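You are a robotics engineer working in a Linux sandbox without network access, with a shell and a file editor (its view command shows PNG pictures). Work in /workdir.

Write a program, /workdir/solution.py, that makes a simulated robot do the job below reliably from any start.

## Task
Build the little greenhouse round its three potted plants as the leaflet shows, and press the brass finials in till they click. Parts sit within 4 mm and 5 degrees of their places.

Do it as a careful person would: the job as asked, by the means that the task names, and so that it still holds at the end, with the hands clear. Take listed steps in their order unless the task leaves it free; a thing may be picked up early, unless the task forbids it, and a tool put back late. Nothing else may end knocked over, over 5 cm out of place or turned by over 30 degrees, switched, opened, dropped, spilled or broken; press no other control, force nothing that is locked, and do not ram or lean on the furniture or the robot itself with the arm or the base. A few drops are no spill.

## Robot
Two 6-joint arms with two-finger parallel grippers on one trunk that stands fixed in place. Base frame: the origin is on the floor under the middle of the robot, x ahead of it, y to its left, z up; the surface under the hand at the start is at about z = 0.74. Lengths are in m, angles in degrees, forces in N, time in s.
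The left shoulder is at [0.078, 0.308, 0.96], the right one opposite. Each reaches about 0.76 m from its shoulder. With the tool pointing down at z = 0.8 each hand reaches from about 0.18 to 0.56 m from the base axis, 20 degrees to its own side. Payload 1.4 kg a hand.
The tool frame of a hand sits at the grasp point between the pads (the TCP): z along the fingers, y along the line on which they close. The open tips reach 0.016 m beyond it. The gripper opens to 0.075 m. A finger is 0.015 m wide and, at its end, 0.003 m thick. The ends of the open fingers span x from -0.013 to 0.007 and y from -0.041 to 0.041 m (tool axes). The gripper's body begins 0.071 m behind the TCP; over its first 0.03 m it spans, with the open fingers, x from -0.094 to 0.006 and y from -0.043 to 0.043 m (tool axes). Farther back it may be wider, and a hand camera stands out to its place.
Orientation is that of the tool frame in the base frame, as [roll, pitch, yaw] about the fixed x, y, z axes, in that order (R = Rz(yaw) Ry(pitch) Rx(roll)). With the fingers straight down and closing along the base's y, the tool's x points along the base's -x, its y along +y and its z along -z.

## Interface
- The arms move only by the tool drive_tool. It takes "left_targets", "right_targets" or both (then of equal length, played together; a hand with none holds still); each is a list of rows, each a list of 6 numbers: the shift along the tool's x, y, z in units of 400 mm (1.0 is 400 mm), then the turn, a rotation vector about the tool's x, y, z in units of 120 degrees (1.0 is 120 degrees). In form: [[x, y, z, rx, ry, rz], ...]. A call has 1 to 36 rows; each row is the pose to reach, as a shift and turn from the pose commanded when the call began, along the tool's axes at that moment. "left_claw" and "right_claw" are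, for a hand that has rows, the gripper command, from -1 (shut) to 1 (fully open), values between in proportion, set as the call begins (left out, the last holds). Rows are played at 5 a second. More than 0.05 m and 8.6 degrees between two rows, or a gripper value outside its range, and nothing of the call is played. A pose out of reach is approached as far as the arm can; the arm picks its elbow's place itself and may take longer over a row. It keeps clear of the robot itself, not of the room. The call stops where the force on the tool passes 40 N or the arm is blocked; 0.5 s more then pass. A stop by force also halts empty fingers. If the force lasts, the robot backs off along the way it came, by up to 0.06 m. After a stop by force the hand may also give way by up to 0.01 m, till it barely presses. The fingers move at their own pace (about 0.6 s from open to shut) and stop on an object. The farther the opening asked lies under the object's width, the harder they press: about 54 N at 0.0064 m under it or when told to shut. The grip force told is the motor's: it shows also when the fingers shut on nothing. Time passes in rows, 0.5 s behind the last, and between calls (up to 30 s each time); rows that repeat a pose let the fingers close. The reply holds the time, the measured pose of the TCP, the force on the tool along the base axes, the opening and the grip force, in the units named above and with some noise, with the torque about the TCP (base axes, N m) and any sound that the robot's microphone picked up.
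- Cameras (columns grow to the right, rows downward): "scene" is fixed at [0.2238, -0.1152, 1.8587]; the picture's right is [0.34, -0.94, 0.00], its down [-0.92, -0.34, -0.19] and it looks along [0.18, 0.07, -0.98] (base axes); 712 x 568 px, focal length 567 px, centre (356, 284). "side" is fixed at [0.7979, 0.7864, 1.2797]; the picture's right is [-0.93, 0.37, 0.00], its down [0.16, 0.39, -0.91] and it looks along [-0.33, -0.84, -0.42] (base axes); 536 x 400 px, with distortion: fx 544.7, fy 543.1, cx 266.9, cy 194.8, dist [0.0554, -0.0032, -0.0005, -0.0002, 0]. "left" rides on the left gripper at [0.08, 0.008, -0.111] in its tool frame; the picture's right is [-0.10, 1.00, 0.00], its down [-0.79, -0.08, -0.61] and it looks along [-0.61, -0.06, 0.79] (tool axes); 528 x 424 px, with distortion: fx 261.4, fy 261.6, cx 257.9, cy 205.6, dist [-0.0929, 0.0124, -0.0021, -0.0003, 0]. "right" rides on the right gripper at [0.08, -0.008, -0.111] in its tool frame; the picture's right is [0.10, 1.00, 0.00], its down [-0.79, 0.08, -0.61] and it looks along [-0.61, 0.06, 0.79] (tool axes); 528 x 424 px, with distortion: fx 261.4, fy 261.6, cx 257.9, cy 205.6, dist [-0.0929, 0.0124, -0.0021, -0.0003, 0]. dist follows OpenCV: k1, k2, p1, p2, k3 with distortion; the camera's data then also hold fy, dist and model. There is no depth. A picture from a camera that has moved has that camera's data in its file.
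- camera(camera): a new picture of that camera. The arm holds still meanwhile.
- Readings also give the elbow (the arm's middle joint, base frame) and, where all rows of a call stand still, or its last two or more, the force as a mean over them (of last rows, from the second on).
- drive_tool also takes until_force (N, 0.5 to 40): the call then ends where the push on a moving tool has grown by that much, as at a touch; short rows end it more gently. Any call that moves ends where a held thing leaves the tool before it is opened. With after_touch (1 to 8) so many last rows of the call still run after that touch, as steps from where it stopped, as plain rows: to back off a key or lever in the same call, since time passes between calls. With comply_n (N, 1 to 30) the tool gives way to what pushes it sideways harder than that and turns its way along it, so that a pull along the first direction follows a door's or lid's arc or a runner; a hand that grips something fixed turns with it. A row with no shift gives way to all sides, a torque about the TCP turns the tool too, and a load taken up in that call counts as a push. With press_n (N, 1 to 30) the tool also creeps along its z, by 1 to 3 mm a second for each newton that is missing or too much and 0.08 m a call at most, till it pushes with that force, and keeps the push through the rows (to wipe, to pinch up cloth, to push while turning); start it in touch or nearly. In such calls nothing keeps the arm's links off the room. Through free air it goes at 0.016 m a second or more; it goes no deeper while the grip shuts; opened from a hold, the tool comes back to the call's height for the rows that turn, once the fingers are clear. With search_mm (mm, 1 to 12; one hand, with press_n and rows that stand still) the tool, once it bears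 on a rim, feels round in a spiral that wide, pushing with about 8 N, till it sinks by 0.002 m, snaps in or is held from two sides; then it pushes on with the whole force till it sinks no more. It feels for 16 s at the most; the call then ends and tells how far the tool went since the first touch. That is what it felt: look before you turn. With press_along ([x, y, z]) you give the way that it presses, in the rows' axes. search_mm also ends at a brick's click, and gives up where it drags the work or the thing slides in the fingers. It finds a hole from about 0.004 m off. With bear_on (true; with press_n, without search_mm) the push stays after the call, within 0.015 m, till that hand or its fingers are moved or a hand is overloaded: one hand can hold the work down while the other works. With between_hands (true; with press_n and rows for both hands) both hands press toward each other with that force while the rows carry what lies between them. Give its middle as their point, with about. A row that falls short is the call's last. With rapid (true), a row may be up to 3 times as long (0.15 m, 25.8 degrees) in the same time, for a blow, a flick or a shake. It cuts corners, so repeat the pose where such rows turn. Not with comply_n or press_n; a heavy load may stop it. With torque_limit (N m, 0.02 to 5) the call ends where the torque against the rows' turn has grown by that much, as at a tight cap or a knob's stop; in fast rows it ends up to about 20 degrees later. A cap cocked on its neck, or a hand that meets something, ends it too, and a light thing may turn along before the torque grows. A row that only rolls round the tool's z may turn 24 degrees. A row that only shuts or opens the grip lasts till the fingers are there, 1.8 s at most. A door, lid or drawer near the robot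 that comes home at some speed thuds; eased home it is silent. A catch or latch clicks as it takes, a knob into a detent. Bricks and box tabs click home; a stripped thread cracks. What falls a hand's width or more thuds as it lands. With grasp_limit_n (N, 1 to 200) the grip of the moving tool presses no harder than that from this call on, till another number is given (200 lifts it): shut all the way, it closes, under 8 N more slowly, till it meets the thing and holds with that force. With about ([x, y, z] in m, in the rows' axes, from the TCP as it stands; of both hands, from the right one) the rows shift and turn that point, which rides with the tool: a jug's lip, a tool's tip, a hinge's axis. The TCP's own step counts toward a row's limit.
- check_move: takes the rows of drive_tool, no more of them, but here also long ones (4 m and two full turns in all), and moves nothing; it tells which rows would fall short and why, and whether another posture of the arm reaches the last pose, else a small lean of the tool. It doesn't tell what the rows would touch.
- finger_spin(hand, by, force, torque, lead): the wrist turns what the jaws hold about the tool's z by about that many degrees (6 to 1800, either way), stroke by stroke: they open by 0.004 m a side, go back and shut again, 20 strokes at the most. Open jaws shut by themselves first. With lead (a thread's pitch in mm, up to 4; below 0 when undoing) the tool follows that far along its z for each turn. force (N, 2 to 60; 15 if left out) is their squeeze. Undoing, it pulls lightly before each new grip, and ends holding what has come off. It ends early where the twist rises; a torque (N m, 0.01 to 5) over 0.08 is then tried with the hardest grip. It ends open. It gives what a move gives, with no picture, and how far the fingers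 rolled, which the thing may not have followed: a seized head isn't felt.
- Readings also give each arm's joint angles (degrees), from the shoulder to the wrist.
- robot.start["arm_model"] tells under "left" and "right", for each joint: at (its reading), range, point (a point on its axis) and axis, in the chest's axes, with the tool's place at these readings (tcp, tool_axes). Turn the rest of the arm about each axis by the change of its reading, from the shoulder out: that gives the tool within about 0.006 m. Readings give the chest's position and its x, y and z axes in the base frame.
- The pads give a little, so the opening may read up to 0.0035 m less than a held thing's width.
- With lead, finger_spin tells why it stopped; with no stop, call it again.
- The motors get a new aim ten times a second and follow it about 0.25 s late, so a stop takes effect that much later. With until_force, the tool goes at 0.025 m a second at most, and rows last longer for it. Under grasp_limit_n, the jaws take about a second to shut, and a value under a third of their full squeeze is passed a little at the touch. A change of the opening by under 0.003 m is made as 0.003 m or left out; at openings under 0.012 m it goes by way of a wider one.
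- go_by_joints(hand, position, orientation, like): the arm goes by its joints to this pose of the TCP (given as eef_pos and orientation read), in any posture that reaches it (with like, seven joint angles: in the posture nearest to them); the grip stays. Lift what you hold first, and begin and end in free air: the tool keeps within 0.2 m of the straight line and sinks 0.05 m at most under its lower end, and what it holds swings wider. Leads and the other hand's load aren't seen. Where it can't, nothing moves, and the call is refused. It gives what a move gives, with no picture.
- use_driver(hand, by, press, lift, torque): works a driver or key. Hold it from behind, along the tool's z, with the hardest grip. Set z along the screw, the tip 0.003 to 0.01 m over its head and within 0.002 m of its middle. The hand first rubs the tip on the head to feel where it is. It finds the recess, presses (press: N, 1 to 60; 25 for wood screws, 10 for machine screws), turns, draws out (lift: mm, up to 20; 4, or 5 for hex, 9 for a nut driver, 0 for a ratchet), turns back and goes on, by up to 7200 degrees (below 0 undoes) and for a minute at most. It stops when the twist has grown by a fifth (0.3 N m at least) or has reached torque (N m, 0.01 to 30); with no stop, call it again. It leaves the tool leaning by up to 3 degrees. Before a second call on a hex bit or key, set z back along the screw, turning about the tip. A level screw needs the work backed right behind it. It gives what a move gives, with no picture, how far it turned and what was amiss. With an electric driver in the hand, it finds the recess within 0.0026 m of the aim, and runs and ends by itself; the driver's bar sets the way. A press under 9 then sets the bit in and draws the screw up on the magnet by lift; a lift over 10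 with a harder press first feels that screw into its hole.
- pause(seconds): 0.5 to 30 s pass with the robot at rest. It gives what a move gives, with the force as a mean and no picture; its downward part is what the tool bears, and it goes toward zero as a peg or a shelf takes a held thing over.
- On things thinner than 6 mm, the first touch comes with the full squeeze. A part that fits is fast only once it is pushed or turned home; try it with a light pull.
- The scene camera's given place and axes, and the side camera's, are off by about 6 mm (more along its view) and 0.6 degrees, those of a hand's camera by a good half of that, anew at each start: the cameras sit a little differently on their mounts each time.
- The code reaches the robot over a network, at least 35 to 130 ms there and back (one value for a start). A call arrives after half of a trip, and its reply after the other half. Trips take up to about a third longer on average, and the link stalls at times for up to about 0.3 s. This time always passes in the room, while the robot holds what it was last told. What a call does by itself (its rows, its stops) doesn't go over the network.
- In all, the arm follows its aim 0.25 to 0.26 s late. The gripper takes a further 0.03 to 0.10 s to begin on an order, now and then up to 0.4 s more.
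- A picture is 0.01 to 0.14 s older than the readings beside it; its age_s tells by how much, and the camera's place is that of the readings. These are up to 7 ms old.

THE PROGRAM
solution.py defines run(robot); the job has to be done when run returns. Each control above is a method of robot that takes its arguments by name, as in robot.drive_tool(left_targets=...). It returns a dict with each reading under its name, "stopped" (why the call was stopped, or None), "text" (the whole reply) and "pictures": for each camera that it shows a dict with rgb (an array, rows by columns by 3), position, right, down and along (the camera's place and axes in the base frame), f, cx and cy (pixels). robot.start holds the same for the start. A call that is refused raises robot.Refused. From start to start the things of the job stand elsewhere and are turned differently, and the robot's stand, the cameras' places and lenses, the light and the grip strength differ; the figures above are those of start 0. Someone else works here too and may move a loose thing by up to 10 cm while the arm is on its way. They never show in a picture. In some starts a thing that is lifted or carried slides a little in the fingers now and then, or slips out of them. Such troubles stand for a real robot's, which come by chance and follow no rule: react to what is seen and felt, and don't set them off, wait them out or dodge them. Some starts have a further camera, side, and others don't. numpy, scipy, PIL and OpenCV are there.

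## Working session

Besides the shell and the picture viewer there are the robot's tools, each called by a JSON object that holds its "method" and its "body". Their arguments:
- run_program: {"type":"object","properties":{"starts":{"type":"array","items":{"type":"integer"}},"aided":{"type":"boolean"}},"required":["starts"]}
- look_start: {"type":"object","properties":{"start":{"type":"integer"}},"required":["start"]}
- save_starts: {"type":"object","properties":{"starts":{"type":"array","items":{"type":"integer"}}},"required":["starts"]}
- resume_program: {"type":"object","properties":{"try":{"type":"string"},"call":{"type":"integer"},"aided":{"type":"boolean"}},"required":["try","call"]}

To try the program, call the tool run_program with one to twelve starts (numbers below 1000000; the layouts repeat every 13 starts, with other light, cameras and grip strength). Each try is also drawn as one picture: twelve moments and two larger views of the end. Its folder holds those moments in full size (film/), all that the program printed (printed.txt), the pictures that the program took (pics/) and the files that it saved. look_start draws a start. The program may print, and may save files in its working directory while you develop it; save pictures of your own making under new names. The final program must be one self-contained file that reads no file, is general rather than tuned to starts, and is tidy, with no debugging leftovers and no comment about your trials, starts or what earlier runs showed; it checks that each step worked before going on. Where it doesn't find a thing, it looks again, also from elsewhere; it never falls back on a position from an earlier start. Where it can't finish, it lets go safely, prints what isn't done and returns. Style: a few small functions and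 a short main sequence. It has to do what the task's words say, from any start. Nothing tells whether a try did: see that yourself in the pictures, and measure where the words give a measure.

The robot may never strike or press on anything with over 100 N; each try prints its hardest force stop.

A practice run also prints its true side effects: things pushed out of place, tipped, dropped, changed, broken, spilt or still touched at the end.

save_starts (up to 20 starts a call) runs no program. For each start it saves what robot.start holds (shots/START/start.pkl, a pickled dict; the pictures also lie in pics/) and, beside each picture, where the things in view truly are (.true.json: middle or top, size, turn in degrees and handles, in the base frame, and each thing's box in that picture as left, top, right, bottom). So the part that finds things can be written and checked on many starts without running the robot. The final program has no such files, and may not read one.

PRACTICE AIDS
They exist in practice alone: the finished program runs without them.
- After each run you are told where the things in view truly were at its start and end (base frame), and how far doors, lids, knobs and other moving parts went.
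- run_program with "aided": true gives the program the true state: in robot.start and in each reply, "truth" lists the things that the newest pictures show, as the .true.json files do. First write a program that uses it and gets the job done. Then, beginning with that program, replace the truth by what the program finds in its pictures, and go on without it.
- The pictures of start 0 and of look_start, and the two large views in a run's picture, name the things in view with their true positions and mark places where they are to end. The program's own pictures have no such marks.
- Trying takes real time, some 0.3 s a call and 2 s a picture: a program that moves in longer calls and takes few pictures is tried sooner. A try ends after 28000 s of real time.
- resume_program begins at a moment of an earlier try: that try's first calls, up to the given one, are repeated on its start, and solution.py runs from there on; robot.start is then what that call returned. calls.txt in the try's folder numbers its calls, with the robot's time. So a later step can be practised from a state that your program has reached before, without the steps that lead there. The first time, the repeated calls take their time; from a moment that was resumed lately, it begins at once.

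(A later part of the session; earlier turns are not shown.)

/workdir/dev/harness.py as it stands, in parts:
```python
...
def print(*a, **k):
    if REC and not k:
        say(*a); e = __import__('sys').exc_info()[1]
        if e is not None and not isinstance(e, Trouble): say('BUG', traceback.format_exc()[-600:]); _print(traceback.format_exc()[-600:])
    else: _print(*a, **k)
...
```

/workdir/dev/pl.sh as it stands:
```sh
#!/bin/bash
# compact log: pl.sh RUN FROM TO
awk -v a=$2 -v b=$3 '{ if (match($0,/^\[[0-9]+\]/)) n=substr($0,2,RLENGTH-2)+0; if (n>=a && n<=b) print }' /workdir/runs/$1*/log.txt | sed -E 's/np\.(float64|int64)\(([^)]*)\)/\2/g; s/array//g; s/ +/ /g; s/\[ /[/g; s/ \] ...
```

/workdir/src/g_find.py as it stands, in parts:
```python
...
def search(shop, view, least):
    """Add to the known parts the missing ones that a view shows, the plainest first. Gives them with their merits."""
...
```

```bash
cd /workdir && dev/pl.sh 032_start39 1355 1620 | grep -v "blur\|stroke" | cut -c1-170 | head -110
```

```text
[1355] look r [0.3 1.7 1.7] l [-0.4 -0.9 0] finial 0.59 [-1.1 -0.2 -4.7 0.2 1.5 -0.1]
[1355] hold_down right
[1359] look l [-1. -1.8 2.2] r [0.1 -0.2 0.1] finial 0.73 [0 0 -0.9 0.1 0.3 0]
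[1361] settle True 2 [-0.5 0 1.6] [-1. -3.4 -1.9] n 0.7 bend 27
[1363] look l [0.1 -0.5 0.4] r [0 0 0.1] finial 0.73 [0.1 0 0 0 -0.2 -0.1]
[1364] settle True 1 [-0.3 0.1 2.3] [-1.5 -2.9 -0.6] n 0.8 bend 28
[1369] sink False 5 [[-2.6, 2.7, -3.6]] F [0.2 0.7 2.4]
[1370] push 1.5 [-0.6 -0.6 -0.4 0 0 -0.1] F [2.8 -1.4 5.3] op 0.0
[1372] look r [0 0 0.1] l [0.5 0.6 1.5] finial 0.73 [0.1 0 0 0 -0.2 -0.1]
[1382] settle True 10 [0 -0.3 0.8] [0 -0.4 -0.3] n 0.9 bend 61
[1383] dip 11.2 [1.8 2.4 -9.2] F [-4.6 -0.9 4.3]
[1383] sink True 0 [[-1.7, -3.6, -2.3]] F [-4.6 -0.9 4.3]
[1386] push 2.5 [0.4 2.3 -1.6 1.4 0.1 0.4] F [-2.3 -1.6 6.9] op 11.3
[1387] sink False 4 [[-6.5, -4.7, -2.9]] F [-2.7 -2.1 4.3]
[1390] look r [0.7 -2.1 2.5] l [0.7 0.6 0.9] finial 0.69 [0.4 0 -0.2 0 -0.7 -0.1]
[1392] A setback: the finial does not go in.
[1392] set_in_place ('right', 'opening', 11.3, 'tilt', 47.0, 'drop', 0.0)
[1403] look r [-0.2 -0.2 1.2] l [-1.2 -1.4 -0.9] finial 0.74 [-0.6 0.1 0.4 0 0.7 0]
[1403] hold_down right
[1407] look l [0 0.9 -0.2] r [0 0.2 0] finial 0.81 [-0.1 0 0.1 0 0 0]
[1408] settle True 1 [0.4 -0.2 2.] [-1.5 -1.7 0.1] n 0.7 bend 70
[1410] look l [-0.1 -0.1 0.2] r [0 0.1 -0.1] finial 0.71 [0 0 0.1 0 0 0]
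[1412] settle True 2 [-0.2 -1.1 -0.1] [-2.8 -0.2 -0.1] n 0.8 bend 70
[1415] sink False 3 [[-0.5, 0.6, -4.2]] F [-2.6 -0.1 3.2]
[1416] push 1.5 [0.7 0.4 -0.3 0 0.1 0.1] F [0.9 -0.6 3.8] op 0.0
[1418] look r [0 0 0] l [-2. -2.3 1.] finial 0.74 [0 0 0.1 0 0 0]
[1421] settle True 3 [0.4 0 1.6] [-0.3 -1. 0.1] n 0.9 bend 65
[1423] look r [-0.3 -0.2 0] l [-0.2 0 0] finial 0.75 [0 0 0.1 0 0 0]
[1431] settle True 8 [0.3 0.1 0.8] [-0.3 -0.7 0.3] n 0.8 bend 65
[1432] dip 11.2 [0.2 -0.6 -13.4] F [-2.9 -1.8 2.8]
[1432] sink True 0 [[0.4, 1.2, 2.2]] F [-2.9 -1.8 2.8]
[1432] sink True 0 [[0.4, 1.2, 1.2]] F [-2.9 -1.8 2.8]
[1435] look r [0.5 0 1.4] l [-0.3 -0.2 0] finial 0.67 [0 0 0.2 0 -0.1 0]
[1436] push 6.0 [0 0.3 -2.4 -0.3 0.1 0] F [-0.2 -0.6 6.] op 11.3
[1437] push 8.666666666666666 [0.1 -0.3 -0.2 -0.6 -0.1 -0.1] F [-0.9 -0.9 8.6] op 11.3
[1438] push 11.333333333333332 [0.1 -0.3 0 -0.6 -0.2 -0.1] F [-1. -1. 6.5] op 11.3
[1439] push 14.0 [-0.1 0.6 0.5 -0.9 -0.4 0] F [-2.5 -0.5 6.2] op 11.3
[1442] look r [-0.2 0.7 0.4] l [-0.2 -0.3 0.2] finial 0.67 [2.4 -0.1 -0.9 0 -5.2 0]
[1444] push 6.0 [-0.5 0.2 -4.8 -0.5 0.5 0.1] F [-2.2 -0.2 9.9] op 11.3
[1445] push 10.666666666666668 [0.1 0.1 -0.3 -0.7 -0.2 0] F [-0.4 0 10.6] op 11.3
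[1446] push 15.333333333333334 [0.3 -0.5 -0.1 -0.8 -0.2 -0.1] F [-1.8 0 10.2] op 11.3
[1447] push 20.0 [0 0.4 0.3 -0.6 -0.3 0] F [-0.5 -0.1 9.] op 11.3
[1450] look r [0.2 0.2 1.4] l [-0.2 -0.1 0] finial 0.69 [0.7 0 0.2 0 -2.2 0]
[1452] push 6.0 [-0.3 0.2 -4.8 -0.3 0.5 0] F [-1. 0 11.] op 11.3
[1453] push 12.666666666666668 [0 0 -1. -0.7 0 0] F [-1.8 -0.6 12.7] op 11.3
[1454] push 19.333333333333336 [-0.2 0.3 0.1 -0.5 -0.2 0] F [-0.9 0.2 11.5] op 11.3
[1455] push 26.0 [-0.5 0.3 0.1 -1.1 -0.6 0.1] F [-1.3 -0.5 10.6] op 11.3
[1458] look r [0.1 0.2 0.7] l [-0.2 -0.1 0.1] finial 0.73 [0.4 0 0.6 -0.1 -1.6 0]
[1461] A setback: the finial does not go in.
[1461] set_in_place ('right', 'opening', 11.3, 'tilt', 38.0, 'drop', 0.0)
[1471] look r [0.7 -1.4 2.3] l [-1.4 -0.4 -0.1] finial 0.67 [-1.2 0 -0.7 0 -0.4 0]
[1471] hold_down right
[1477] look l [0.8 -1.4 2.8] r [0 0.6 0] finial 0.69 [0 0.1 -0.2 0.4 0.2 0]
[1478] settle True 1 [0.3 -0.9 2.9] [-0.6 -2. -1.9] n 1.0 bend 23
[1480] look l [0.4 -0.6 0.3] r [0 0.2 0] finial 0.71 [-0.1 0.1 -0.1 0.3 0.3 0]
[1482] settle True 2 [-0.1 0.3 -1.] [0.6 -2. -2.] n 0.5 bend 23
[1483] sink True 1 [[-1.0, 0.0, 0.9]] F [3.9 -4.6 0.2]
[1484] push 1.5 [-5. 1.4 -13. 1. 2.2 -0.4] F [-1.5 2.8 1.1] op 0.0
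[1486] look r [0 0.2 0.1] l [0.3 0.2 -0.3] finial 0.71 [0.2 0 -1. 0 -0.6 0]
[1492] settle True 6 [0 0.3 -0.1] [0.4 -0.4 -0.6] n 0.7 bend 53
[1494] look r [-0.7 2.3 0.7] l [0 0 -0.1] finial 0.67 [0 0 0 0 0.2 0]
[1497] settle True 3 [-0.1 -0.1 -0.5] [0.4 -1. 0.1] n 0.9 bend 53
[1498] dip 12.5 [0 -0.4 -19.6] F [-1.2 0.1 1.8]
[1498] sink True 0 [[0.9, 0.3, 7.1]] F [-1.2 0.1 1.8]
[1498] sink True 0 [[0.9, 0.3, 6.1]] F [-1.2 0.1 1.8]
[1500] look r [0 0.3 0.3] l [0.2 0.1 0.4] finial 0.67 [-0.9 0 0.9 0 2.3 0]
[1501] push 6.0 [-9.6 -7.7 -37.3 -3.7 5.3 -0.4] F [-1.1 -0.9 2.8] op 11.3
[1504] A setback: the finial does not go in.
[1504] set_in_place ('right', 'opening', 11.3, 'tilt', 40.0, 'drop', 0.0)
[1520] look r [0.1 -0.4 1.2] l [-0.3 0.1 -0.3] finial 0.76 [0.2 0 0.1 -0.1 -0.8 0]
[1520] hold_down right
[1524] look l [-1.6 -1.1 0.2] r [0.1 0.1 0.1] finial 0.61 [0.1 0 0.1 -0.1 -0.3 0]
[1526] settle True 2 [0.2 -0.3 0.8] [0.4 -1.2 1.7] n 0.4 bend 35
[1528] look l [-0.2 -0.4 -0.1] r [0.1 0.1 0] finial 0.69 [0.1 0 0.2 0 -0.4 0]
[1530] settle True 2 [-0.5 -1. 1.] [-1.7 -0.9 0.5] n 0.7 bend 34
[1531] sink True 1 [[-1.3, -0.0, 6.8]] F [7.4 -2.8 1.]
[1532] push 1.5 [0.1 2.3 -7.2 1.1 0.6 0.8] F [-0.1 0.7 0.8] op 0.0
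[1534] look r [0 0.1 0] l [-0.8 -0.5 0.1] finial 0.70 [0.1 0 0.1 0 -0.2 0]
[1536] settle True 2 [0.1 0 -0.6] [-0.3 -0.7 0.4] n 0.7 bend 58
[1538] look r [-0.3 0.6 -0.5] l [-0.1 0.1 -0.1] finial 0.67 [0 0 0 -0.1 -0.1 0]
[1542] settle True 4 [0 0.2 -1.1] [0.1 -0.6 0.4] n 0.6 bend 57
[1543] dip 13.1 [0 -0.1 -15.3] F [-1.1 -1. 0.2]
[1543] sink True 0 [[0.6, 0.6, 2.3]] F [-1.1 -1. 0.2]
[1543] sink True 0 [[0.6, 0.6, 1.3]] F [-1.1 -1. 0.2]
[1546] look r [0.3 0 0.7] l [-0.2 -0.1 0.1] finial 0.66 [0.1 0 0 -0.1 -0.2 0]
[1547] push 6.0 [-3.6 2. -15.9 0.6 2.6 0.4] F [0 -0.7 6.6] op 11.3
[1550] A setback: the finial does not go in.
[1550] set_in_place ('right', 'opening', 11.3, 'tilt', 38.0, 'drop', 0.0)
[1559] look r [0.3 0.9 1.9] l [-1.1 -1.1 1.4] finial 0.72 [-0.3 -0.1 -0.3 0 0.7 -0.1]
[1559] hold_down right
[1563] look l [-0.4 -0.7 2.] r [0.2 -0.1 0] finial 0.72 [-0.1 0 -0.1 0 0.1 0]
[1565] settle True 2 [-0.5 -0.1 -2.3] [-0.8 -3.2 -1.3] n 0.8 bend 43
[1567] look l [-0.2 0 -0.8] r [0 0.1 0.1] finial 0.78 [0 0 0 0 0.1 0]
[1569] settle True 2 [-0.9 -0.5 1.4] [0 -3.7 0.3] n 0.7 bend 43
[1570] sink True 1 [[-2.5, -1.7, 1.6]] F [5.9 -2. 1.4]
[1571] push 1.5 [-4.8 2.7 -12.3 1. 1.7 0] F [-0.1 0.2 2.] op 0.0
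[1573] look r [0 0 0] l [0.1 0.8 -0.4] finial 0.80 [0 0 0.1 0 0 0]
[1577] settle True 4 [-0.2 0.3 0] [0.3 -0.4 -0.5] n 0.9 bend 54
[1579] look r [-0.5 0.8 -0.4] l [0 0.1 -0.2] finial 0.79 [0 0 0.1 0 0.1 0]
[1583] settle True 4 [-0.3 0 0.1] [0.6 -0.1 -0.9] n 0.8 bend 54
[1584] dip 12.0 [0.1 -0.1 -11.3] F [-3.1 0.3 -0.3]
[1584] sink True 0 [[0.0, 0.0, -0.6]] F [-3.1 0.3 -0.3]
[1585] sink True 1 [[0.1, -1.1, -0.0]] F [6.4 0.1 -0.7]
[1588] look r [0.2 0.2 0.9] l [0 -0.1 0] finial 0.75 [0 0 0.1 0 0.2 0]
[1589] push 6.0 [-10.2 -9.9 -35.8 -4.9 5. -0.8] F [0.5 -0.4 1.7] op 11.3
[1592] A setback: the finial does not go in.
[1592] set_in_place ('right', 'opening', 11.3, 'tilt', 40.0, 'drop', 0.0)
[1605] look r [0.1 -0.1 0.8] l [0 0.2 -0.2] finial 0.67 [-0.1 0 -0.1 -0.1 -0.1 0]
[1605] hold_down right
[1611] look l [-1.2 -0.5 0.2] r [0.1 0.2 0.1] finial 0.67 [0.1 0 0.3 -0.1 -0.2 0]
```

```bash
cd /workdir && cat dev/z.py; python - <<'EOF'
import pickle,numpy as np
L=pickle.load(open('runs/032_start39/log.pkl','rb'))
for n,name,k,r in L:
    if n in (1436,1439,1447,1455):
        print(n,name,len(k.get('right_targets',[])),np.round(np.array(k['right_targets'])[[0,2,-1]]*[400,400,400,120,120,120],1).tolist(),r['text'][:260].replace('\n',' | '))
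EOF
python dev/z.py 032_start39 1435 1458 1471 1477
```

```text
"""zoomed crops round the wanted part after the look: z.py RUN N... ; raw left, overlay right"""
exec(open('/workdir/dev/rp.py').read().split("if __name__=='__main__':\n    run=")[0])
run=glob.glob('/workdir/runs/'+sys.argv[1]+'*')[0];tiles=[];S=380
for n in map(int,sys.argv[2:]):
    shop,views,part=replay(run,n)
    for v in views:
        uv=v.project(apply(part.pose,np.vstack([part.shape.middle,part.kind.feet])[1:]));c=np.clip(uv.mean(0),(60,60),(468,364));h=int(np.clip(np.abs(uv-c).max()*1.5,45,150))
        o=overlay(v,[shop.base]+shop.parts,shop.everything(),4);r=cv2.resize(np.clip(v.raw[...,::-1],0,255).astype(np.uint8),None,fx=4,fy=4,interpolation=cv2.INTER_CUBIC)
        for im in (r,o):
            t=cv2.resize(cv2.getRectSubPix(im,(8*h,8*h),tuple(c*4)),(S,S),interpolation=cv2.INTER_AREA);cv2.putText(t,str(n),(5,20),0,.6,(0,255,255),2);tiles.append(t)
tiles+=[0*tiles[0]]*(-len(tiles)%4)
cv2.imwrite('/tmp/a.jpg',np.vstack([np.hstack(tiles[i:i+4]) for i in range(0,len(tiles),4)]))
1436 drive_tool 4 [[-22.3, 5.7, 12.8, -1.7, -3.2, -2.7], [-46.7, 12.1, 24.2, -3.2, -7.7, -5.4], [-46.7, 12.1, 24.2, -3.2, -7.7, -5.4]] time: 2406.5 | left_eef_pos: [0.5436, -0.0545, 0.9475] | left_orientation: [-109.3, 4.1, -156.1] | left_force: [0.7, -0.6, 4.5] | left_torque: [0.0, 0.03, -0.03] | left_opening: 0.0 | left_grasp_force: 37.1 | left_joint angles: [23.1, 44.1, 0.0, 86.2, -15.2, 51.2, 69.3] | lef
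1439 drive_tool 15 [[18.7, -2.1, -12.7, 0.9, 4.1, 1.7], [15.6, -1.9, -10.1, 0.6, 3.7, 1.4], [-13.6, 2.1, 9.6, -1.0, -2.3, -1.4]] time: 2410.3 | left_eef_pos: [0.5436, -0.0546, 0.9475] | left_orientation: [-109.3, 4.1, -156.2] | left_force: [0.1, -1.2, 4.4] | left_torque: [-0.03, 0.03, 0.0] | left_opening: 0.0 | left_grasp_force: 36.6 | left_joint angles: [23.1, 44.1, 0.0, 86.2, -15.3, 51.2, 69.3] | lef
1447 drive_tool 16 [[22.6, -3.9, -17.9, 1.6, 5.3, 1.9], [16.5, -3.2, -12.2, 1.0, 4.2, 1.3], [-22.1, 5.2, 17.4, -2.1, -4.4, -1.9]] time: 2423.9 | left_eef_pos: [0.5437, -0.0542, 0.9474] | left_orientation: [-109.2, 4.1, -156.1] | left_force: [1.3, -1.0, 4.0] | left_torque: [0.0, 0.02, -0.04] | left_opening: 0.0 | left_grasp_force: 36.9 | left_joint angles: [23.0, 44.1, 0.0, 86.3, -15.4, 51.1, 69.3] | lef
1455 drive_tool 17 [[25.5, -5.3, -23.5, 2.3, 6.3, 2.0], [33.5, -6.6, -31.6, 3.0, 8.4, 2.7], [-30.4, 8.6, 24.1, -3.0, -6.7, -2.2]] time: 2437.2 | left_eef_pos: [0.5435, -0.0543, 0.9474] | left_orientation: [-109.2, 4.1, -156.2] | left_force: [0.9, -0.6, 4.1] | left_torque: [-0.03, 0.06, 0.02] | left_opening: 0.0 | left_grasp_force: 37.5 | left_joint angles: [23.0, 44.1, 0.0, 86.4, -15.6, 51.1, 69.3] | le
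1435 finial 0.67 [(np.float64(0.64), 18), (0.0, 0)] [ 0.   0.   0.2  0.  -0.1  0. ] 2.5s
1458 finial 0.73 [(np.float64(0.76), 15), (0.0, 0)] [ 0.4 -0.   0.6 -0.1 -1.6 -0. ] 2.4s
1471 finial 0.67 [(np.float64(0.79), 15), (np.float64(0.6), 24)] [-1.2  0.  -0.7  0.  -0.4 -0. ] 2.4s
1477 finial 0.70 [(np.float64(0.66), 33), (np.float64(0.79), 15)] [-0.   0.1 -0.1  0.4  0.2  0. ] 1.6s
```

View /tmp/a.jpg

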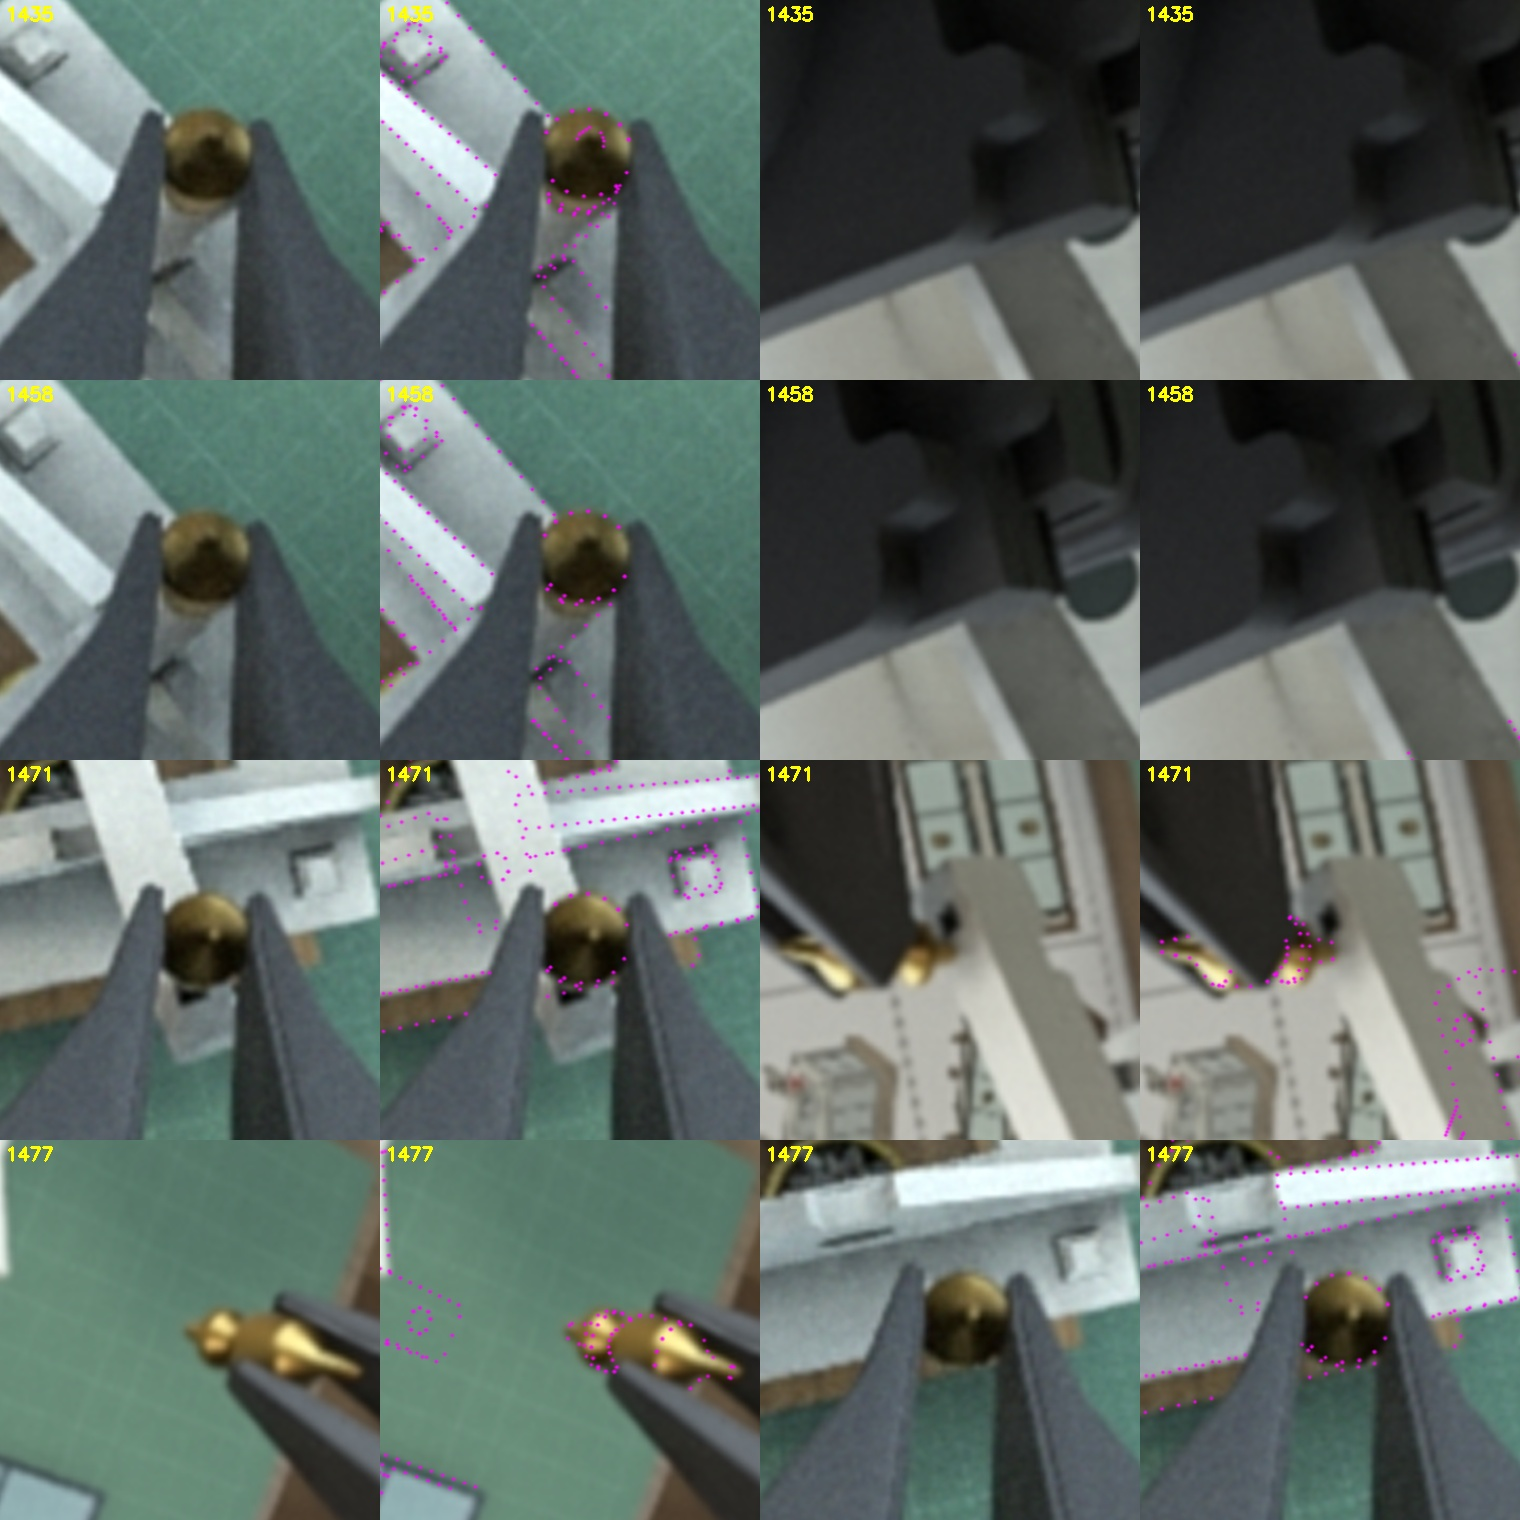

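```bash
cd /workdir && python - <<'EOF'
import pickle,numpy as np,re,collections,glob
L=pickle.load(open('runs/032_start39/log.pkl','rb'))
for n,name,k,r in L:
    if n in (1447,):
        print(r['text'].replace('\n',' | ')); print([x for x in r if x not in r['text']])
C=collections.Counter()
for f in glob.glob('runs/03[0-5]*/log.pkl'):
  for n,name,k,r in pickle.load(open(f,'rb')):
    for l in r['text'].split('\n'):
        if not re.match(r'(time|left_|right_|chest)',l): C[re.sub(r'[\d.]+','#',l)[:150]]+=1
for k,v in C.most_common(14): print(v,k)
EOF
grep -h "  push" runs/031_start27/log.txt runs/032_start47/log.txt runs/030*/log.txt| cut -c1-130 | tail -30
```

```text
time: 2423.9 | left_eef_pos: [0.5437, -0.0542, 0.9474] | left_orientation: [-109.2, 4.1, -156.1] | left_force: [1.3, -1.0, 4.0] | left_torque: [0.0, 0.02, -0.04] | left_opening: 0.0 | left_grasp_force: 36.9 | left_joint angles: [23.0, 44.1, 0.0, 86.3, -15.4, 51.1, 69.3] | left_elbow: [0.2478, 0.22, 1.1499] | right_eef_pos: [0.5499, -0.1698, 0.9479] | right_orientation: [177.5, -45.0, -41.6] | right_force: [-0.5, -0.1, 9.0] | right_torque: [-0.04, 0.01, 0.0] | right_opening: 0.0113 | right_grasp_force: 53.8 | right_joint angles: [31.4, 39.2, 0.0, 77.8, 49.7, 133.5, -111.3] | right_elbow: [0.219, -0.203, 1.165] | right hand out of reach, approached as far as the arm can: row 4 (row 4: the arm would meet the other arm; short by 0.008 m and 2.0 degrees) | right joints allow a turn about the tool's z of: [0.0, 0.0] | chest position: [-0.0003, 0.0005, 0.9599] | chest axes: [[1.0, 0.0, 0.0002], [0.0, 1.0, -0.0001], [-0.0002, 0.0001, 1.0]] | stops so far: 2
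['stopped', 'text']
7950 left joints allow a turn about the tool's z of: [#, -#]
4022 right joints allow a turn about the tool's z of: [#, -#]
2332 stops so far: #
285 right joints allow a turn about the tool's z of: [#, #]
134 left joints allow a turn about the tool's z of: [#, #]
75 stops so far: #, the hardest at # N
32 stopped in row # (left hand): the held thing left the tool; the commanded pose is now the measured one
18 stopped in row # (left hand): the arm was blocked; the commanded pose is now the measured one
12 stopped in row # (right hand): the arm was blocked; the commanded pose is now the measured one
11 stopped in row # (right hand): it sank and bears again, or is held from two sides; the commanded pose is now the measured one
11 the left tool went since the first touch: [#, -#, -#]
11 left hand out of reach, approached as far as the arm can: row # (row #: the arm would meet the robot's body; short by # m and # degrees)
10 the left tool went since the first touch: [-#, -#, -#]
10 right hand out of reach, approached as far as the arm can: row # (row #: the arm would meet the other arm; short by # m and # degrees)
[2539]   push 5.0 [-0.3 -0.4 -3.6 -0.3  0.3 -0.1] F [ 1.3 -0.6  7.9] op 11.3
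[2543]   push 2.5 [-1.3  0.2 -1.1  0.   0.5  0. ] F [ 1.  -0.8  5.1] op 11.3
[2545]   push 5.0 [-0.5 -0.4 -3.3 -0.3  0.6 -0.1] F [-1.4 -0.2  6.8] op 11.3
[2550]   push 3 [-0.1 -0.5 -3.9 -0.6  0.3 -0.1] F [-0.8 -0.5  4.1] op 11.3
[2552]   push 6 [-0.  -0.5 -3.9 -0.4  0.4 -0.1] F [-1.2 -0.3  8.3] op 11.5
[2554]   push 8 [ 0.  -1.8 -4.9 -0.2  0.8 -0.2] F [-1.8 -1.3  9.7] op 11.3
[2556]   push 10 [ -1.2  -7.2 -28.6  -4.    2.3  -0.9] F [ 3.6 -2.8  9.6] op 11.3
[2588]   push 2.5 [-0.7 -0.3 -1.8  0.   0.5  0.1] F [0.3 0.3 5.3] op 11.3
[2592]   push 3 [-0.6  0.3 -0.9 -0.   0.3  0.1] F [-1.2 -1.2  4.2] op 11.3
[2594]   push 6 [-0.4 -0.  -1.2  0.   0.2  0. ] F [2.  0.2 8.1] op 11.3
[2596]   push 8 [-0.4 -0.  -0.5 -0.   0.1  0. ] F [ 1.3  1.4 10.4] op 11.3
[2598]   push 10 [-0.5 -1.  -1.3 -0.3  0.3 -0. ] F [-0.3  0.1 12. ] op 11.3
[2600]   push 12 [-0.2  0.2 -0.9 -0.1  0.1  0. ] F [ 1.2 -0.2 14.3] op 11.3
[2602]   push 14 [-0.2 -0.1 -0.5 -0.1  0.1 -0. ] F [ 0.1  0.  16.8] op 11.3
[2624]   push 2.5 [ -0.8  -6.2 -17.3  -3.3   1.   -0.4] F [-0.5 -0.4  0.4] op 11.3
[2652]   push 3 [-0.8 -0.2 -2.6  0.   0.5  0.1] F [ 1.2 -0.3  4.4] op 11.3
[2654]   push 6 [-0.9 -0.  -2.7 -0.1  0.5  0.1] F [ 0.7 -0.9  7.5] op 11.3
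[2656]   push 8 [-0.4 -0.2 -1.5 -0.1  0.1  0. ] F [ 0.1 -0.9 13.5] op 11.3
[2658]   push 10 [-0.6 -0.7 -0.8 -0.3  0.2 -0. ] F [-1.6 -0.4 12.2] op 11.3
[2660]   push 12 [-18.1 -13.  -35.6  -3.9   7.5   0. ] F [ 0.7 -2.5 11.1] op 11.3
[2689]   push 3 [ -2.5   1.4 -11.7   0.    1.8   0.3] F [1.1 1.2 2.8] op 11.3
[2726]   push 3 [ -3.6  -0.2 -17.   -0.6   2.4   0.2] F [-1.4 -0.9  3.7] op 11.3
[2750]   push 3 [ -2.2   0.3 -11.6   0.    1.7   0.2] F [ 0.2 -1.   2.4] op 11.3
[2787]   push 3 [ -6.5  -0.5 -16.6  -0.2   2.9   0.4] F [-2.6 -2.6  1.5] op 11.3
[2809]   push 3 [ -3.9  -0.2 -12.9  -0.2   2.2   0.3] F [1.1 0.5 3.9] op 11.3
[2836]   push 3 [ -1.2  -5.8 -21.8  -3.2   1.8  -0.4] F [-2.8  0.2  1. ] op 11.3
[2864]   push 3 [ -3.4   3.2 -15.3   0.6   2.7   0.7] F [1.7 0.4 2.6] op 11.3
[2896]   push 3 [ -4.9  -0.8 -12.8  -0.2   2.2   0.4] F [ 0.  -1.1  3.4] op 11.3
[2924]   push 3 [ -4.    0.5 -14.1  -0.1   2.4   0.4] F [0.4 0.5 3. ] op 11.3
[2951]   push 3 [ -1.4  -6.1 -19.7  -3.2   1.6  -0.3] F [-1.8  0.2  0.6] op 11.3
```

```bash
cd /workdir && python - <<'EOF'
import re,glob
for f in sorted(glob.glob('runs/0[23]*/log.txt')):
    step=None;out=[];cur=None
    for l in open(f):
        m=re.search(r'=== (\d+) (\w+)',l)
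        if m: step=(int(m[1]),m[2]);cur=None
        if not step or step[1] not in('wide','narrow'): continue
        m=re.search(r"set_in_place \('(\w)\w+', 'opening', [\d.]+, 'tilt', ([\d.]+)",l)
        if m: cur=[step[0],m[1],'t'+m[2][:-2],'',''];out.append(cur)
        m=re.search(r'bend (\d+)',l)
        if m and cur and not cur[3]: cur[3]='b'+m[1]
        if cur and 'DONE' in l: cur[4]='OK';cur=None
        if cur and 'setback' in l: cur[4]='x';cur=None
    if out and f[5:8]>='028': print(f[5:16],' '.join(f'{c[0]}{c[1]}{c[2]}{c[3]}{c[4]}' for c in out)[:330])
EOF
```

```text
029_start13 7lt90b105x 7lt82b33x 7lt82b26OK 8lt60b66x 8lt60b42OK 9rt30 9rt29b53OK 10lt45 10lt44b28OK
029_start14 7lt45b21x 7lt47 7lt64b55OK 8lt23b30OK 9lt45b22OK 10lt23b43OK
029_start15 7rt67b13x 7lt74x 7lt74x 7lt70b90x 7rt68 7rt69b18x
029_start22 7lt30b32OK 8lt22b42OK 9lt37 9lt37b36x 9lt38b29x 9lt38b28x 9lt37b39x 10lt15b43x
030_start14 8lt30b41 9lt45b20
030_start18 8lt37 8lt36b24 9lt55b29x 9lt58b44x 9lt62b54x 9lt71b66x 9lt74b73x 9lt79b76x 9lt83b78x 9lt85b78x 9lt90b81x 9lt91b82x 9rt30 9rt28b44
030_start22 8lt23b42 9lt37b28
030_start24 8lt37 8lt35b37x 8lt40b54 8rt37b24x 8rt36b24 9lt45b23
031_start26 7lt52b15x 7lt68b34OK
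031_start27 7lt30b30OK 8lt22b38OK 9lt45b25OK 10lt23b48OK
031_start28 7lt60b135 7lt51b26OK
031_start29 7lt53x 7lt53b29OK
032_start39 7lt53 7lt48b31x 7lt48b29OK 8lt45 8lt58b68OK 9rt30b51OK 10lt45b36OK
032_start42 7lt43x 7lt46b91 7lt45b46OK
032_start47 7lt52b43OK 8lt37 8lt45b58OK 9lt45b36OK 10lt37b40OK
032_start51 7lt46x 7lt45 7lt67b76OK
```

```bash
cd /workdir && dev/pl.sh 032_start47 1290 2040 | grep -v "blur\|stroke\|shove\|look . \[[^]]*\] *\(BASE.*\)\?$" | cut -c1-150 | head -90
```

```text
[1297] A setback: no clear way for the left arm.
[1300] stock ro 0.98 ro 0.89 fi 0.76 fi 0.68
[1300] move_base (([0., 0., 0]),)
[1342] take ('finial', 'right', 'at', ([-165.3, 234.4, 5.9]), 'tilt', 38.0, 'skew', 0, ([-9.5, 0 , 26.3]))
[1349] look r [-1. -1.1 -2.1] finial 0.22 [0 0 34. -180 0 0]
[1350] look r [0 -0.1 0] finial 0.31 [0 0 0 0 0 0]
[1350] A setback: the finial is not where it was seen.
[1350] peer (['finial'], ([-165.1, 217.4]))
[1354] search eye ['finial'] []
[1359] search scene camera ['finial'] [('finial', 0.34, [-165.0, 231.0, 6.0])]
[1359] stock ro 0.99 ro 0.88 fi 0.75 fi 0.77
[1359] take ('finial', 'right', 'at', ([-148.9, 343.4, 6.2]), 'tilt', 38.0, 'skew', 0, ([-9.5, 0 , 26.3]))
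[1364] look r [-0.8 0.3 -2.7] finial 0.68 [0 0 0 0.1 0 0]
[1366] look r [-0.1 0.1 0.1] finial 0.65 [-0.2 -0.1 33.2 -178.6 0 -1.]
[1366] A setback: the finial is out of reach.
[1372] stock ro 0.99 ro 0.88 fi 0.74 fi 0.70
[1372] take ('finial', 'right', 'at', ([-165. , 230.8, 5.9]), 'tilt', 38.0, 'skew', 0, ([-9.5, 0 , 26.3]))
[1375] look r [0.6 -2.2 -2.3] finial 0.34 [0 0 0 0 0 0]
[1376] look r [0 -0.1 0] finial 0.11 [0 0 0 0 0 0]
[1376] A setback: the finial is not where it was seen.
[1376] peer (['finial'], ([-164.6, 213.8]))
[1382] search eye ['finial'] []
[1385] search scene camera ['finial'] [('finial', 0.28, [-164.0, 212.0, 6.0])]
[1385] peer (['finial'], ([-165.5, 229.2]))
[1389] search eye ['finial'] []
[1389] peer (['finial'], ([-180., 420]))
[1393] search eye ['finial'] []
[1393] peer (['finial'], ([10., 420]))
[1397] search eye ['finial'] []
[1397] peer (['finial'], ([-180., 270]))
[1401] search eye ['finial'] []
[1401] peer (['finial'], ([10., 270]))
[1405] search eye ['finial'] []
[1405] peer (['finial'], ([-180., 120]))
[1409] search eye ['finial'] []
[1409] peer (['finial'], ([10., 120]))
[1413] search eye ['finial'] []
[1413] peer (['finial'], ([-180., -30]))
[1417] search eye ['finial'] []
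[1417] peer (['finial'], ([10., -30]))
[1421] search eye ['finial'] []
[1421] peer (['finial'], ([-180., -180]))
[1425] search eye ['finial'] []
[1425] peer (['finial'], ([10., -180]))
[1429] search eye ['finial'] []
[1429] peer (['finial'], ([-180., -330]))
[1433] search eye ['finial'] []
[1433] peer (['finial'], ([10., -330]))
[1437] search eye ['finial'] []
[1437] stock ro 0.99 ro 0.88 fi 0.74
[1437] take ('finial', 'left', 'at', ([-172.4, 320.5, 6.3]), 'tilt', 8.0, 'skew', 0, ([-11.9, 0 , 20.6]))
[1440] look l [0.1 -1.3 0.6] finial 0.81 [0 0 33.6 179.5 0 1.]
[1445] search scene camera ['finial'] [('finial', 0.35, [-165.0, 231.0, 6.0])]
[1445] stock ro 0.99 ro 0.88 fi 0.75 fi 0.78
[1445] take ('finial', 'right', 'at', ([-165. , 230.8, 5.9]), 'tilt', 38.0, 'skew', 0, ([-9.5, 0 , 26.3]))
[1448] look r [0.5 -1.9 -1.9] finial 0.13 [0 0 0 0 0 0]
[1449] look r [0 -0.1 0] finial 0.28 [0 0 0 0 0 0]
[1449] A setback: the finial is not where it was seen.
[1449] peer (['finial'], ([-164.6, 213.8]))
[1455] search eye ['finial'] []
[1458] search scene camera ['finial'] [('finial', 0.34, [-165.0, 231.0, 6.0])]
[1458] stock ro 0.99 ro 0.88 fi 0.76 fi 0.75
[1458] take ('finial', 'right', 'at', ([-148. , 343.4, 6.2]), 'tilt', 38.0, 'skew', 0, ([-9.5, 0 , 26.3]))
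[1463] look r [-0.8 0.5 -1.7] finial 0.68 [0 0.1 0.1 0 0 0]
[1465] look r [0.6 -0.3 -0.3] finial 0.66 [0 0 0 0 0 0]
[1467] look r [-0.1 -0.1 -0.4] finial 0.77 [0 0.4 0.8 1.2 0 0]
[1469] look r [0.9 -0.3 -0.2] finial 0.65 [0 0.1 0.1 0.1 0 0]
[1471] look r [0.3 0.1 0.3] finial 0.71 [0 0.1 0.1 0.3 0 0]
[1474] settle True 2 [0 0.1 -1.7] [-0.3 -0.3 0.3] n 1.0 bend 21
[1482] A setback: the finial is stuck.
[1488] stock ro 0.99 ro 0.89 fi 0.74 fi 0.70
[1488] take ('finial', 'right', 'at', ([-165. , 230.8, 5.9]), 'tilt', 38.0, 'skew', 0, ([-9.5, 0 , 26.3]))
[1491] look r [1.2 -1.8 -1.5] finial 0.23 [0 0 34. -180 0 0]
[1492] look r [0 -0.1 0] finial 0.23 [0 0 34. -180 0 0]
[1492] A setback: the finial is not where it was seen.
[1492] peer (['finial'], ([-164.6, 213.8]))
[1498] search eye ['finial'] []
[1501] search scene camera ['finial'] [('finial', 0.28, [-164.0, 212.0, 6.0])]
[1501] peer (['finial'], ([-165.4, 229.3]))
[1505] search eye ['finial'] []
[1505] peer (['finial'], ([-180., 420]))
[1509] search eye ['finial'] []
[1509] peer (['finial'], ([10., 420]))
[1513] search eye ['finial'] []
[1513] peer (['finial'], ([-180., 270]))
[1517] search eye ['finial'] []
[1517] peer (['finial'], ([10., 270]))
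[1521] search eye ['finial'] []
[1521] peer (['finial'], ([-180., 120]))
[1525] search eye ['finial'] []
```

```bash
cd /workdir && grep -h "search\|peer" runs/032_start47/log.txt | head -14 | cut -c1-170; grep -h "search\|peer" runs/032_start51/log.txt | head -12 | cut -c1-170; cat dev/rp.py | head -30; sed -n 1,400p src/b_vis.py | grep -n "^def \|^class \|^[A-Z_]* =" 
```

```text
[8]   search scene camera ['eaves', 'ridge', 'roof', 'roof', 'red', 'blue', 'yellow', 'finial', 'finial'] [('eaves', 0.51, [60.0, -306.0, 0.0]), ('ridge', 0.73, [-113.0, 
[39]   search scene camera ['finial'] [('finial', 0.25, [-222.0, 204.0, -3.0])]
[39] peer (['finial'], ([-236.2,  212.4]))
[43]   search eye ['finial'] []
[43] peer (['finial'], ([-180.,  420.]))
[47]   search eye ['finial'] []
[47] peer (['finial'], ([ 10., 420.]))
[51]   search eye ['finial'] []
[51] peer (['finial'], ([-180.,  270.]))
[55]   search eye ['finial'] []
[55] peer (['finial'], ([ 10., 270.]))
[59]   search eye ['finial'] []
[59] peer (['finial'], ([-180.,  120.]))
[63]   search eye ['finial'] []
[8]   search scene camera ['eaves', 'ridge', 'roof', 'roof', 'red', 'blue', 'yellow', 'finial', 'finial'] [('eaves', 0.64, [61.0, -217.0, 0.0]), ('ridge', 0.58, [-131.0, 
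[39]   search scene camera ['yellow', 'finial'] [('yellow', 0.25, [-235.0, -54.0, -9.0]), ('finial', 0.21, [-219.0, 207.0, -3.0])]
[39] peer (['yellow', 'finial'], ([-224.9,  191.3]))
[43]   search eye ['yellow', 'finial'] []
[43] peer (['yellow', 'finial'], ([-234.5,  -54.2]))
[47]   search eye ['yellow', 'finial'] []
[47] peer (['yellow', 'finial'], ([-180.,  420.]))
[51]   search eye ['yellow', 'finial'] []
[51] peer (['yellow', 'finial'], ([ 10., 420.]))
[55]   search eye ['yellow', 'finial'] []
[55] peer (['yellow', 'finial'], ([-180.,  270.]))
[59]   search eye ['yellow', 'finial'] []
"""replay looks: rp.py RUNDIR N..."""
exec(open('/workdir/dev/off.py').read()); exec(open('/workdir/dev/harness.py').read())
def replay(run,n,prep=None):
    blob,hands,w,pics=pickle.load(open(f'{run}/look{n:04d}.pkl','rb'))
    shop=Shop(Fake(1));restore(shop,blob);views=[]
    def view(arm):
        p=dict(pics[hands.index(arm.hand)]);p['rgb']=cv2.imdecode(p['rgb'],1);v=View(p,arm.eye);v.raw=p['rgb'];views.append(v);return v
    shop.view=view;part=shop.parts[w] if w is not None else None
    if prep: prep(shop,part)
    P=part.local if part else None;t=time.time()
    shop.look([shop.arms[HANDS.index(h)] for h in hands],part);t=time.time()-t
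    if part: print(n,part.name,f'{part.shown:.2f}',[(round(support(L),2),int(sum(o.worth.sum() for o in L))) for L in [outlines([v],[part],shop.everything(),2.4) for v in views]],twist_of(inv(P)@part.local)*U,f'{t:.1f}s')
    return shop,views,part
if __name__=='__main__':
    run=glob.glob('/workdir/runs/'+sys.argv[1]+'*')[0];ims=[]
    for n in map(int,sys.argv[2:]):
        shop,views,part=replay(run,n)
        ims.append(np.hstack([overlay(v,[shop.mat,shop.base]+shop.parts,shop.everything())[:600] for v in views]))
    w=max(i.shape[1] for i in ims);cv2.imwrite('/tmp/a.jpg',np.vstack([np.pad(i,((0,0),(0,w-i.shape[1]),(0,0))) for i in ims[:2]]))
5:COLOURS = dict(white=(205, 205, 196), mat=(94, 128, 107), wood=(178, 140, 92), table=(135, 110, 85), hole=(45, 38, 30),
9:MATERIAL = {name: i for i, name in enumerate(COLOURS)}  # from clutter on, things whose outlines are of no use
12:def tones(rgb):
18:TONES = tones(list(COLOURS.values()))
21:class Shape:
60:def slab(outline, lo, hi, material, axis=2):
66:def rectangle(x0, x1, y0, y1):
70:def block(x, y, wx, wy, z0, z1, material):
74:def circle(x, y, radius, n=16):
79:def turned(profile, material, outline=circle(0, 0, 1)):
85:class Body:
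103:def doubt(millimetres, degrees):
107:def cast(bodies, origin, rays):
126:def sample(image, uv):
131:class View:
163:class Outline:
262:def support(lines):
270:def outlines(views, bodies, scene, spacing=4.0):
275:def rough_fit(body, lines, unsure=None):
294:def fine_fit(free, lines, reaches=(4.0, 3.0, 2.0)):
316:def refind(body, riders, views, scene, unsure):
```

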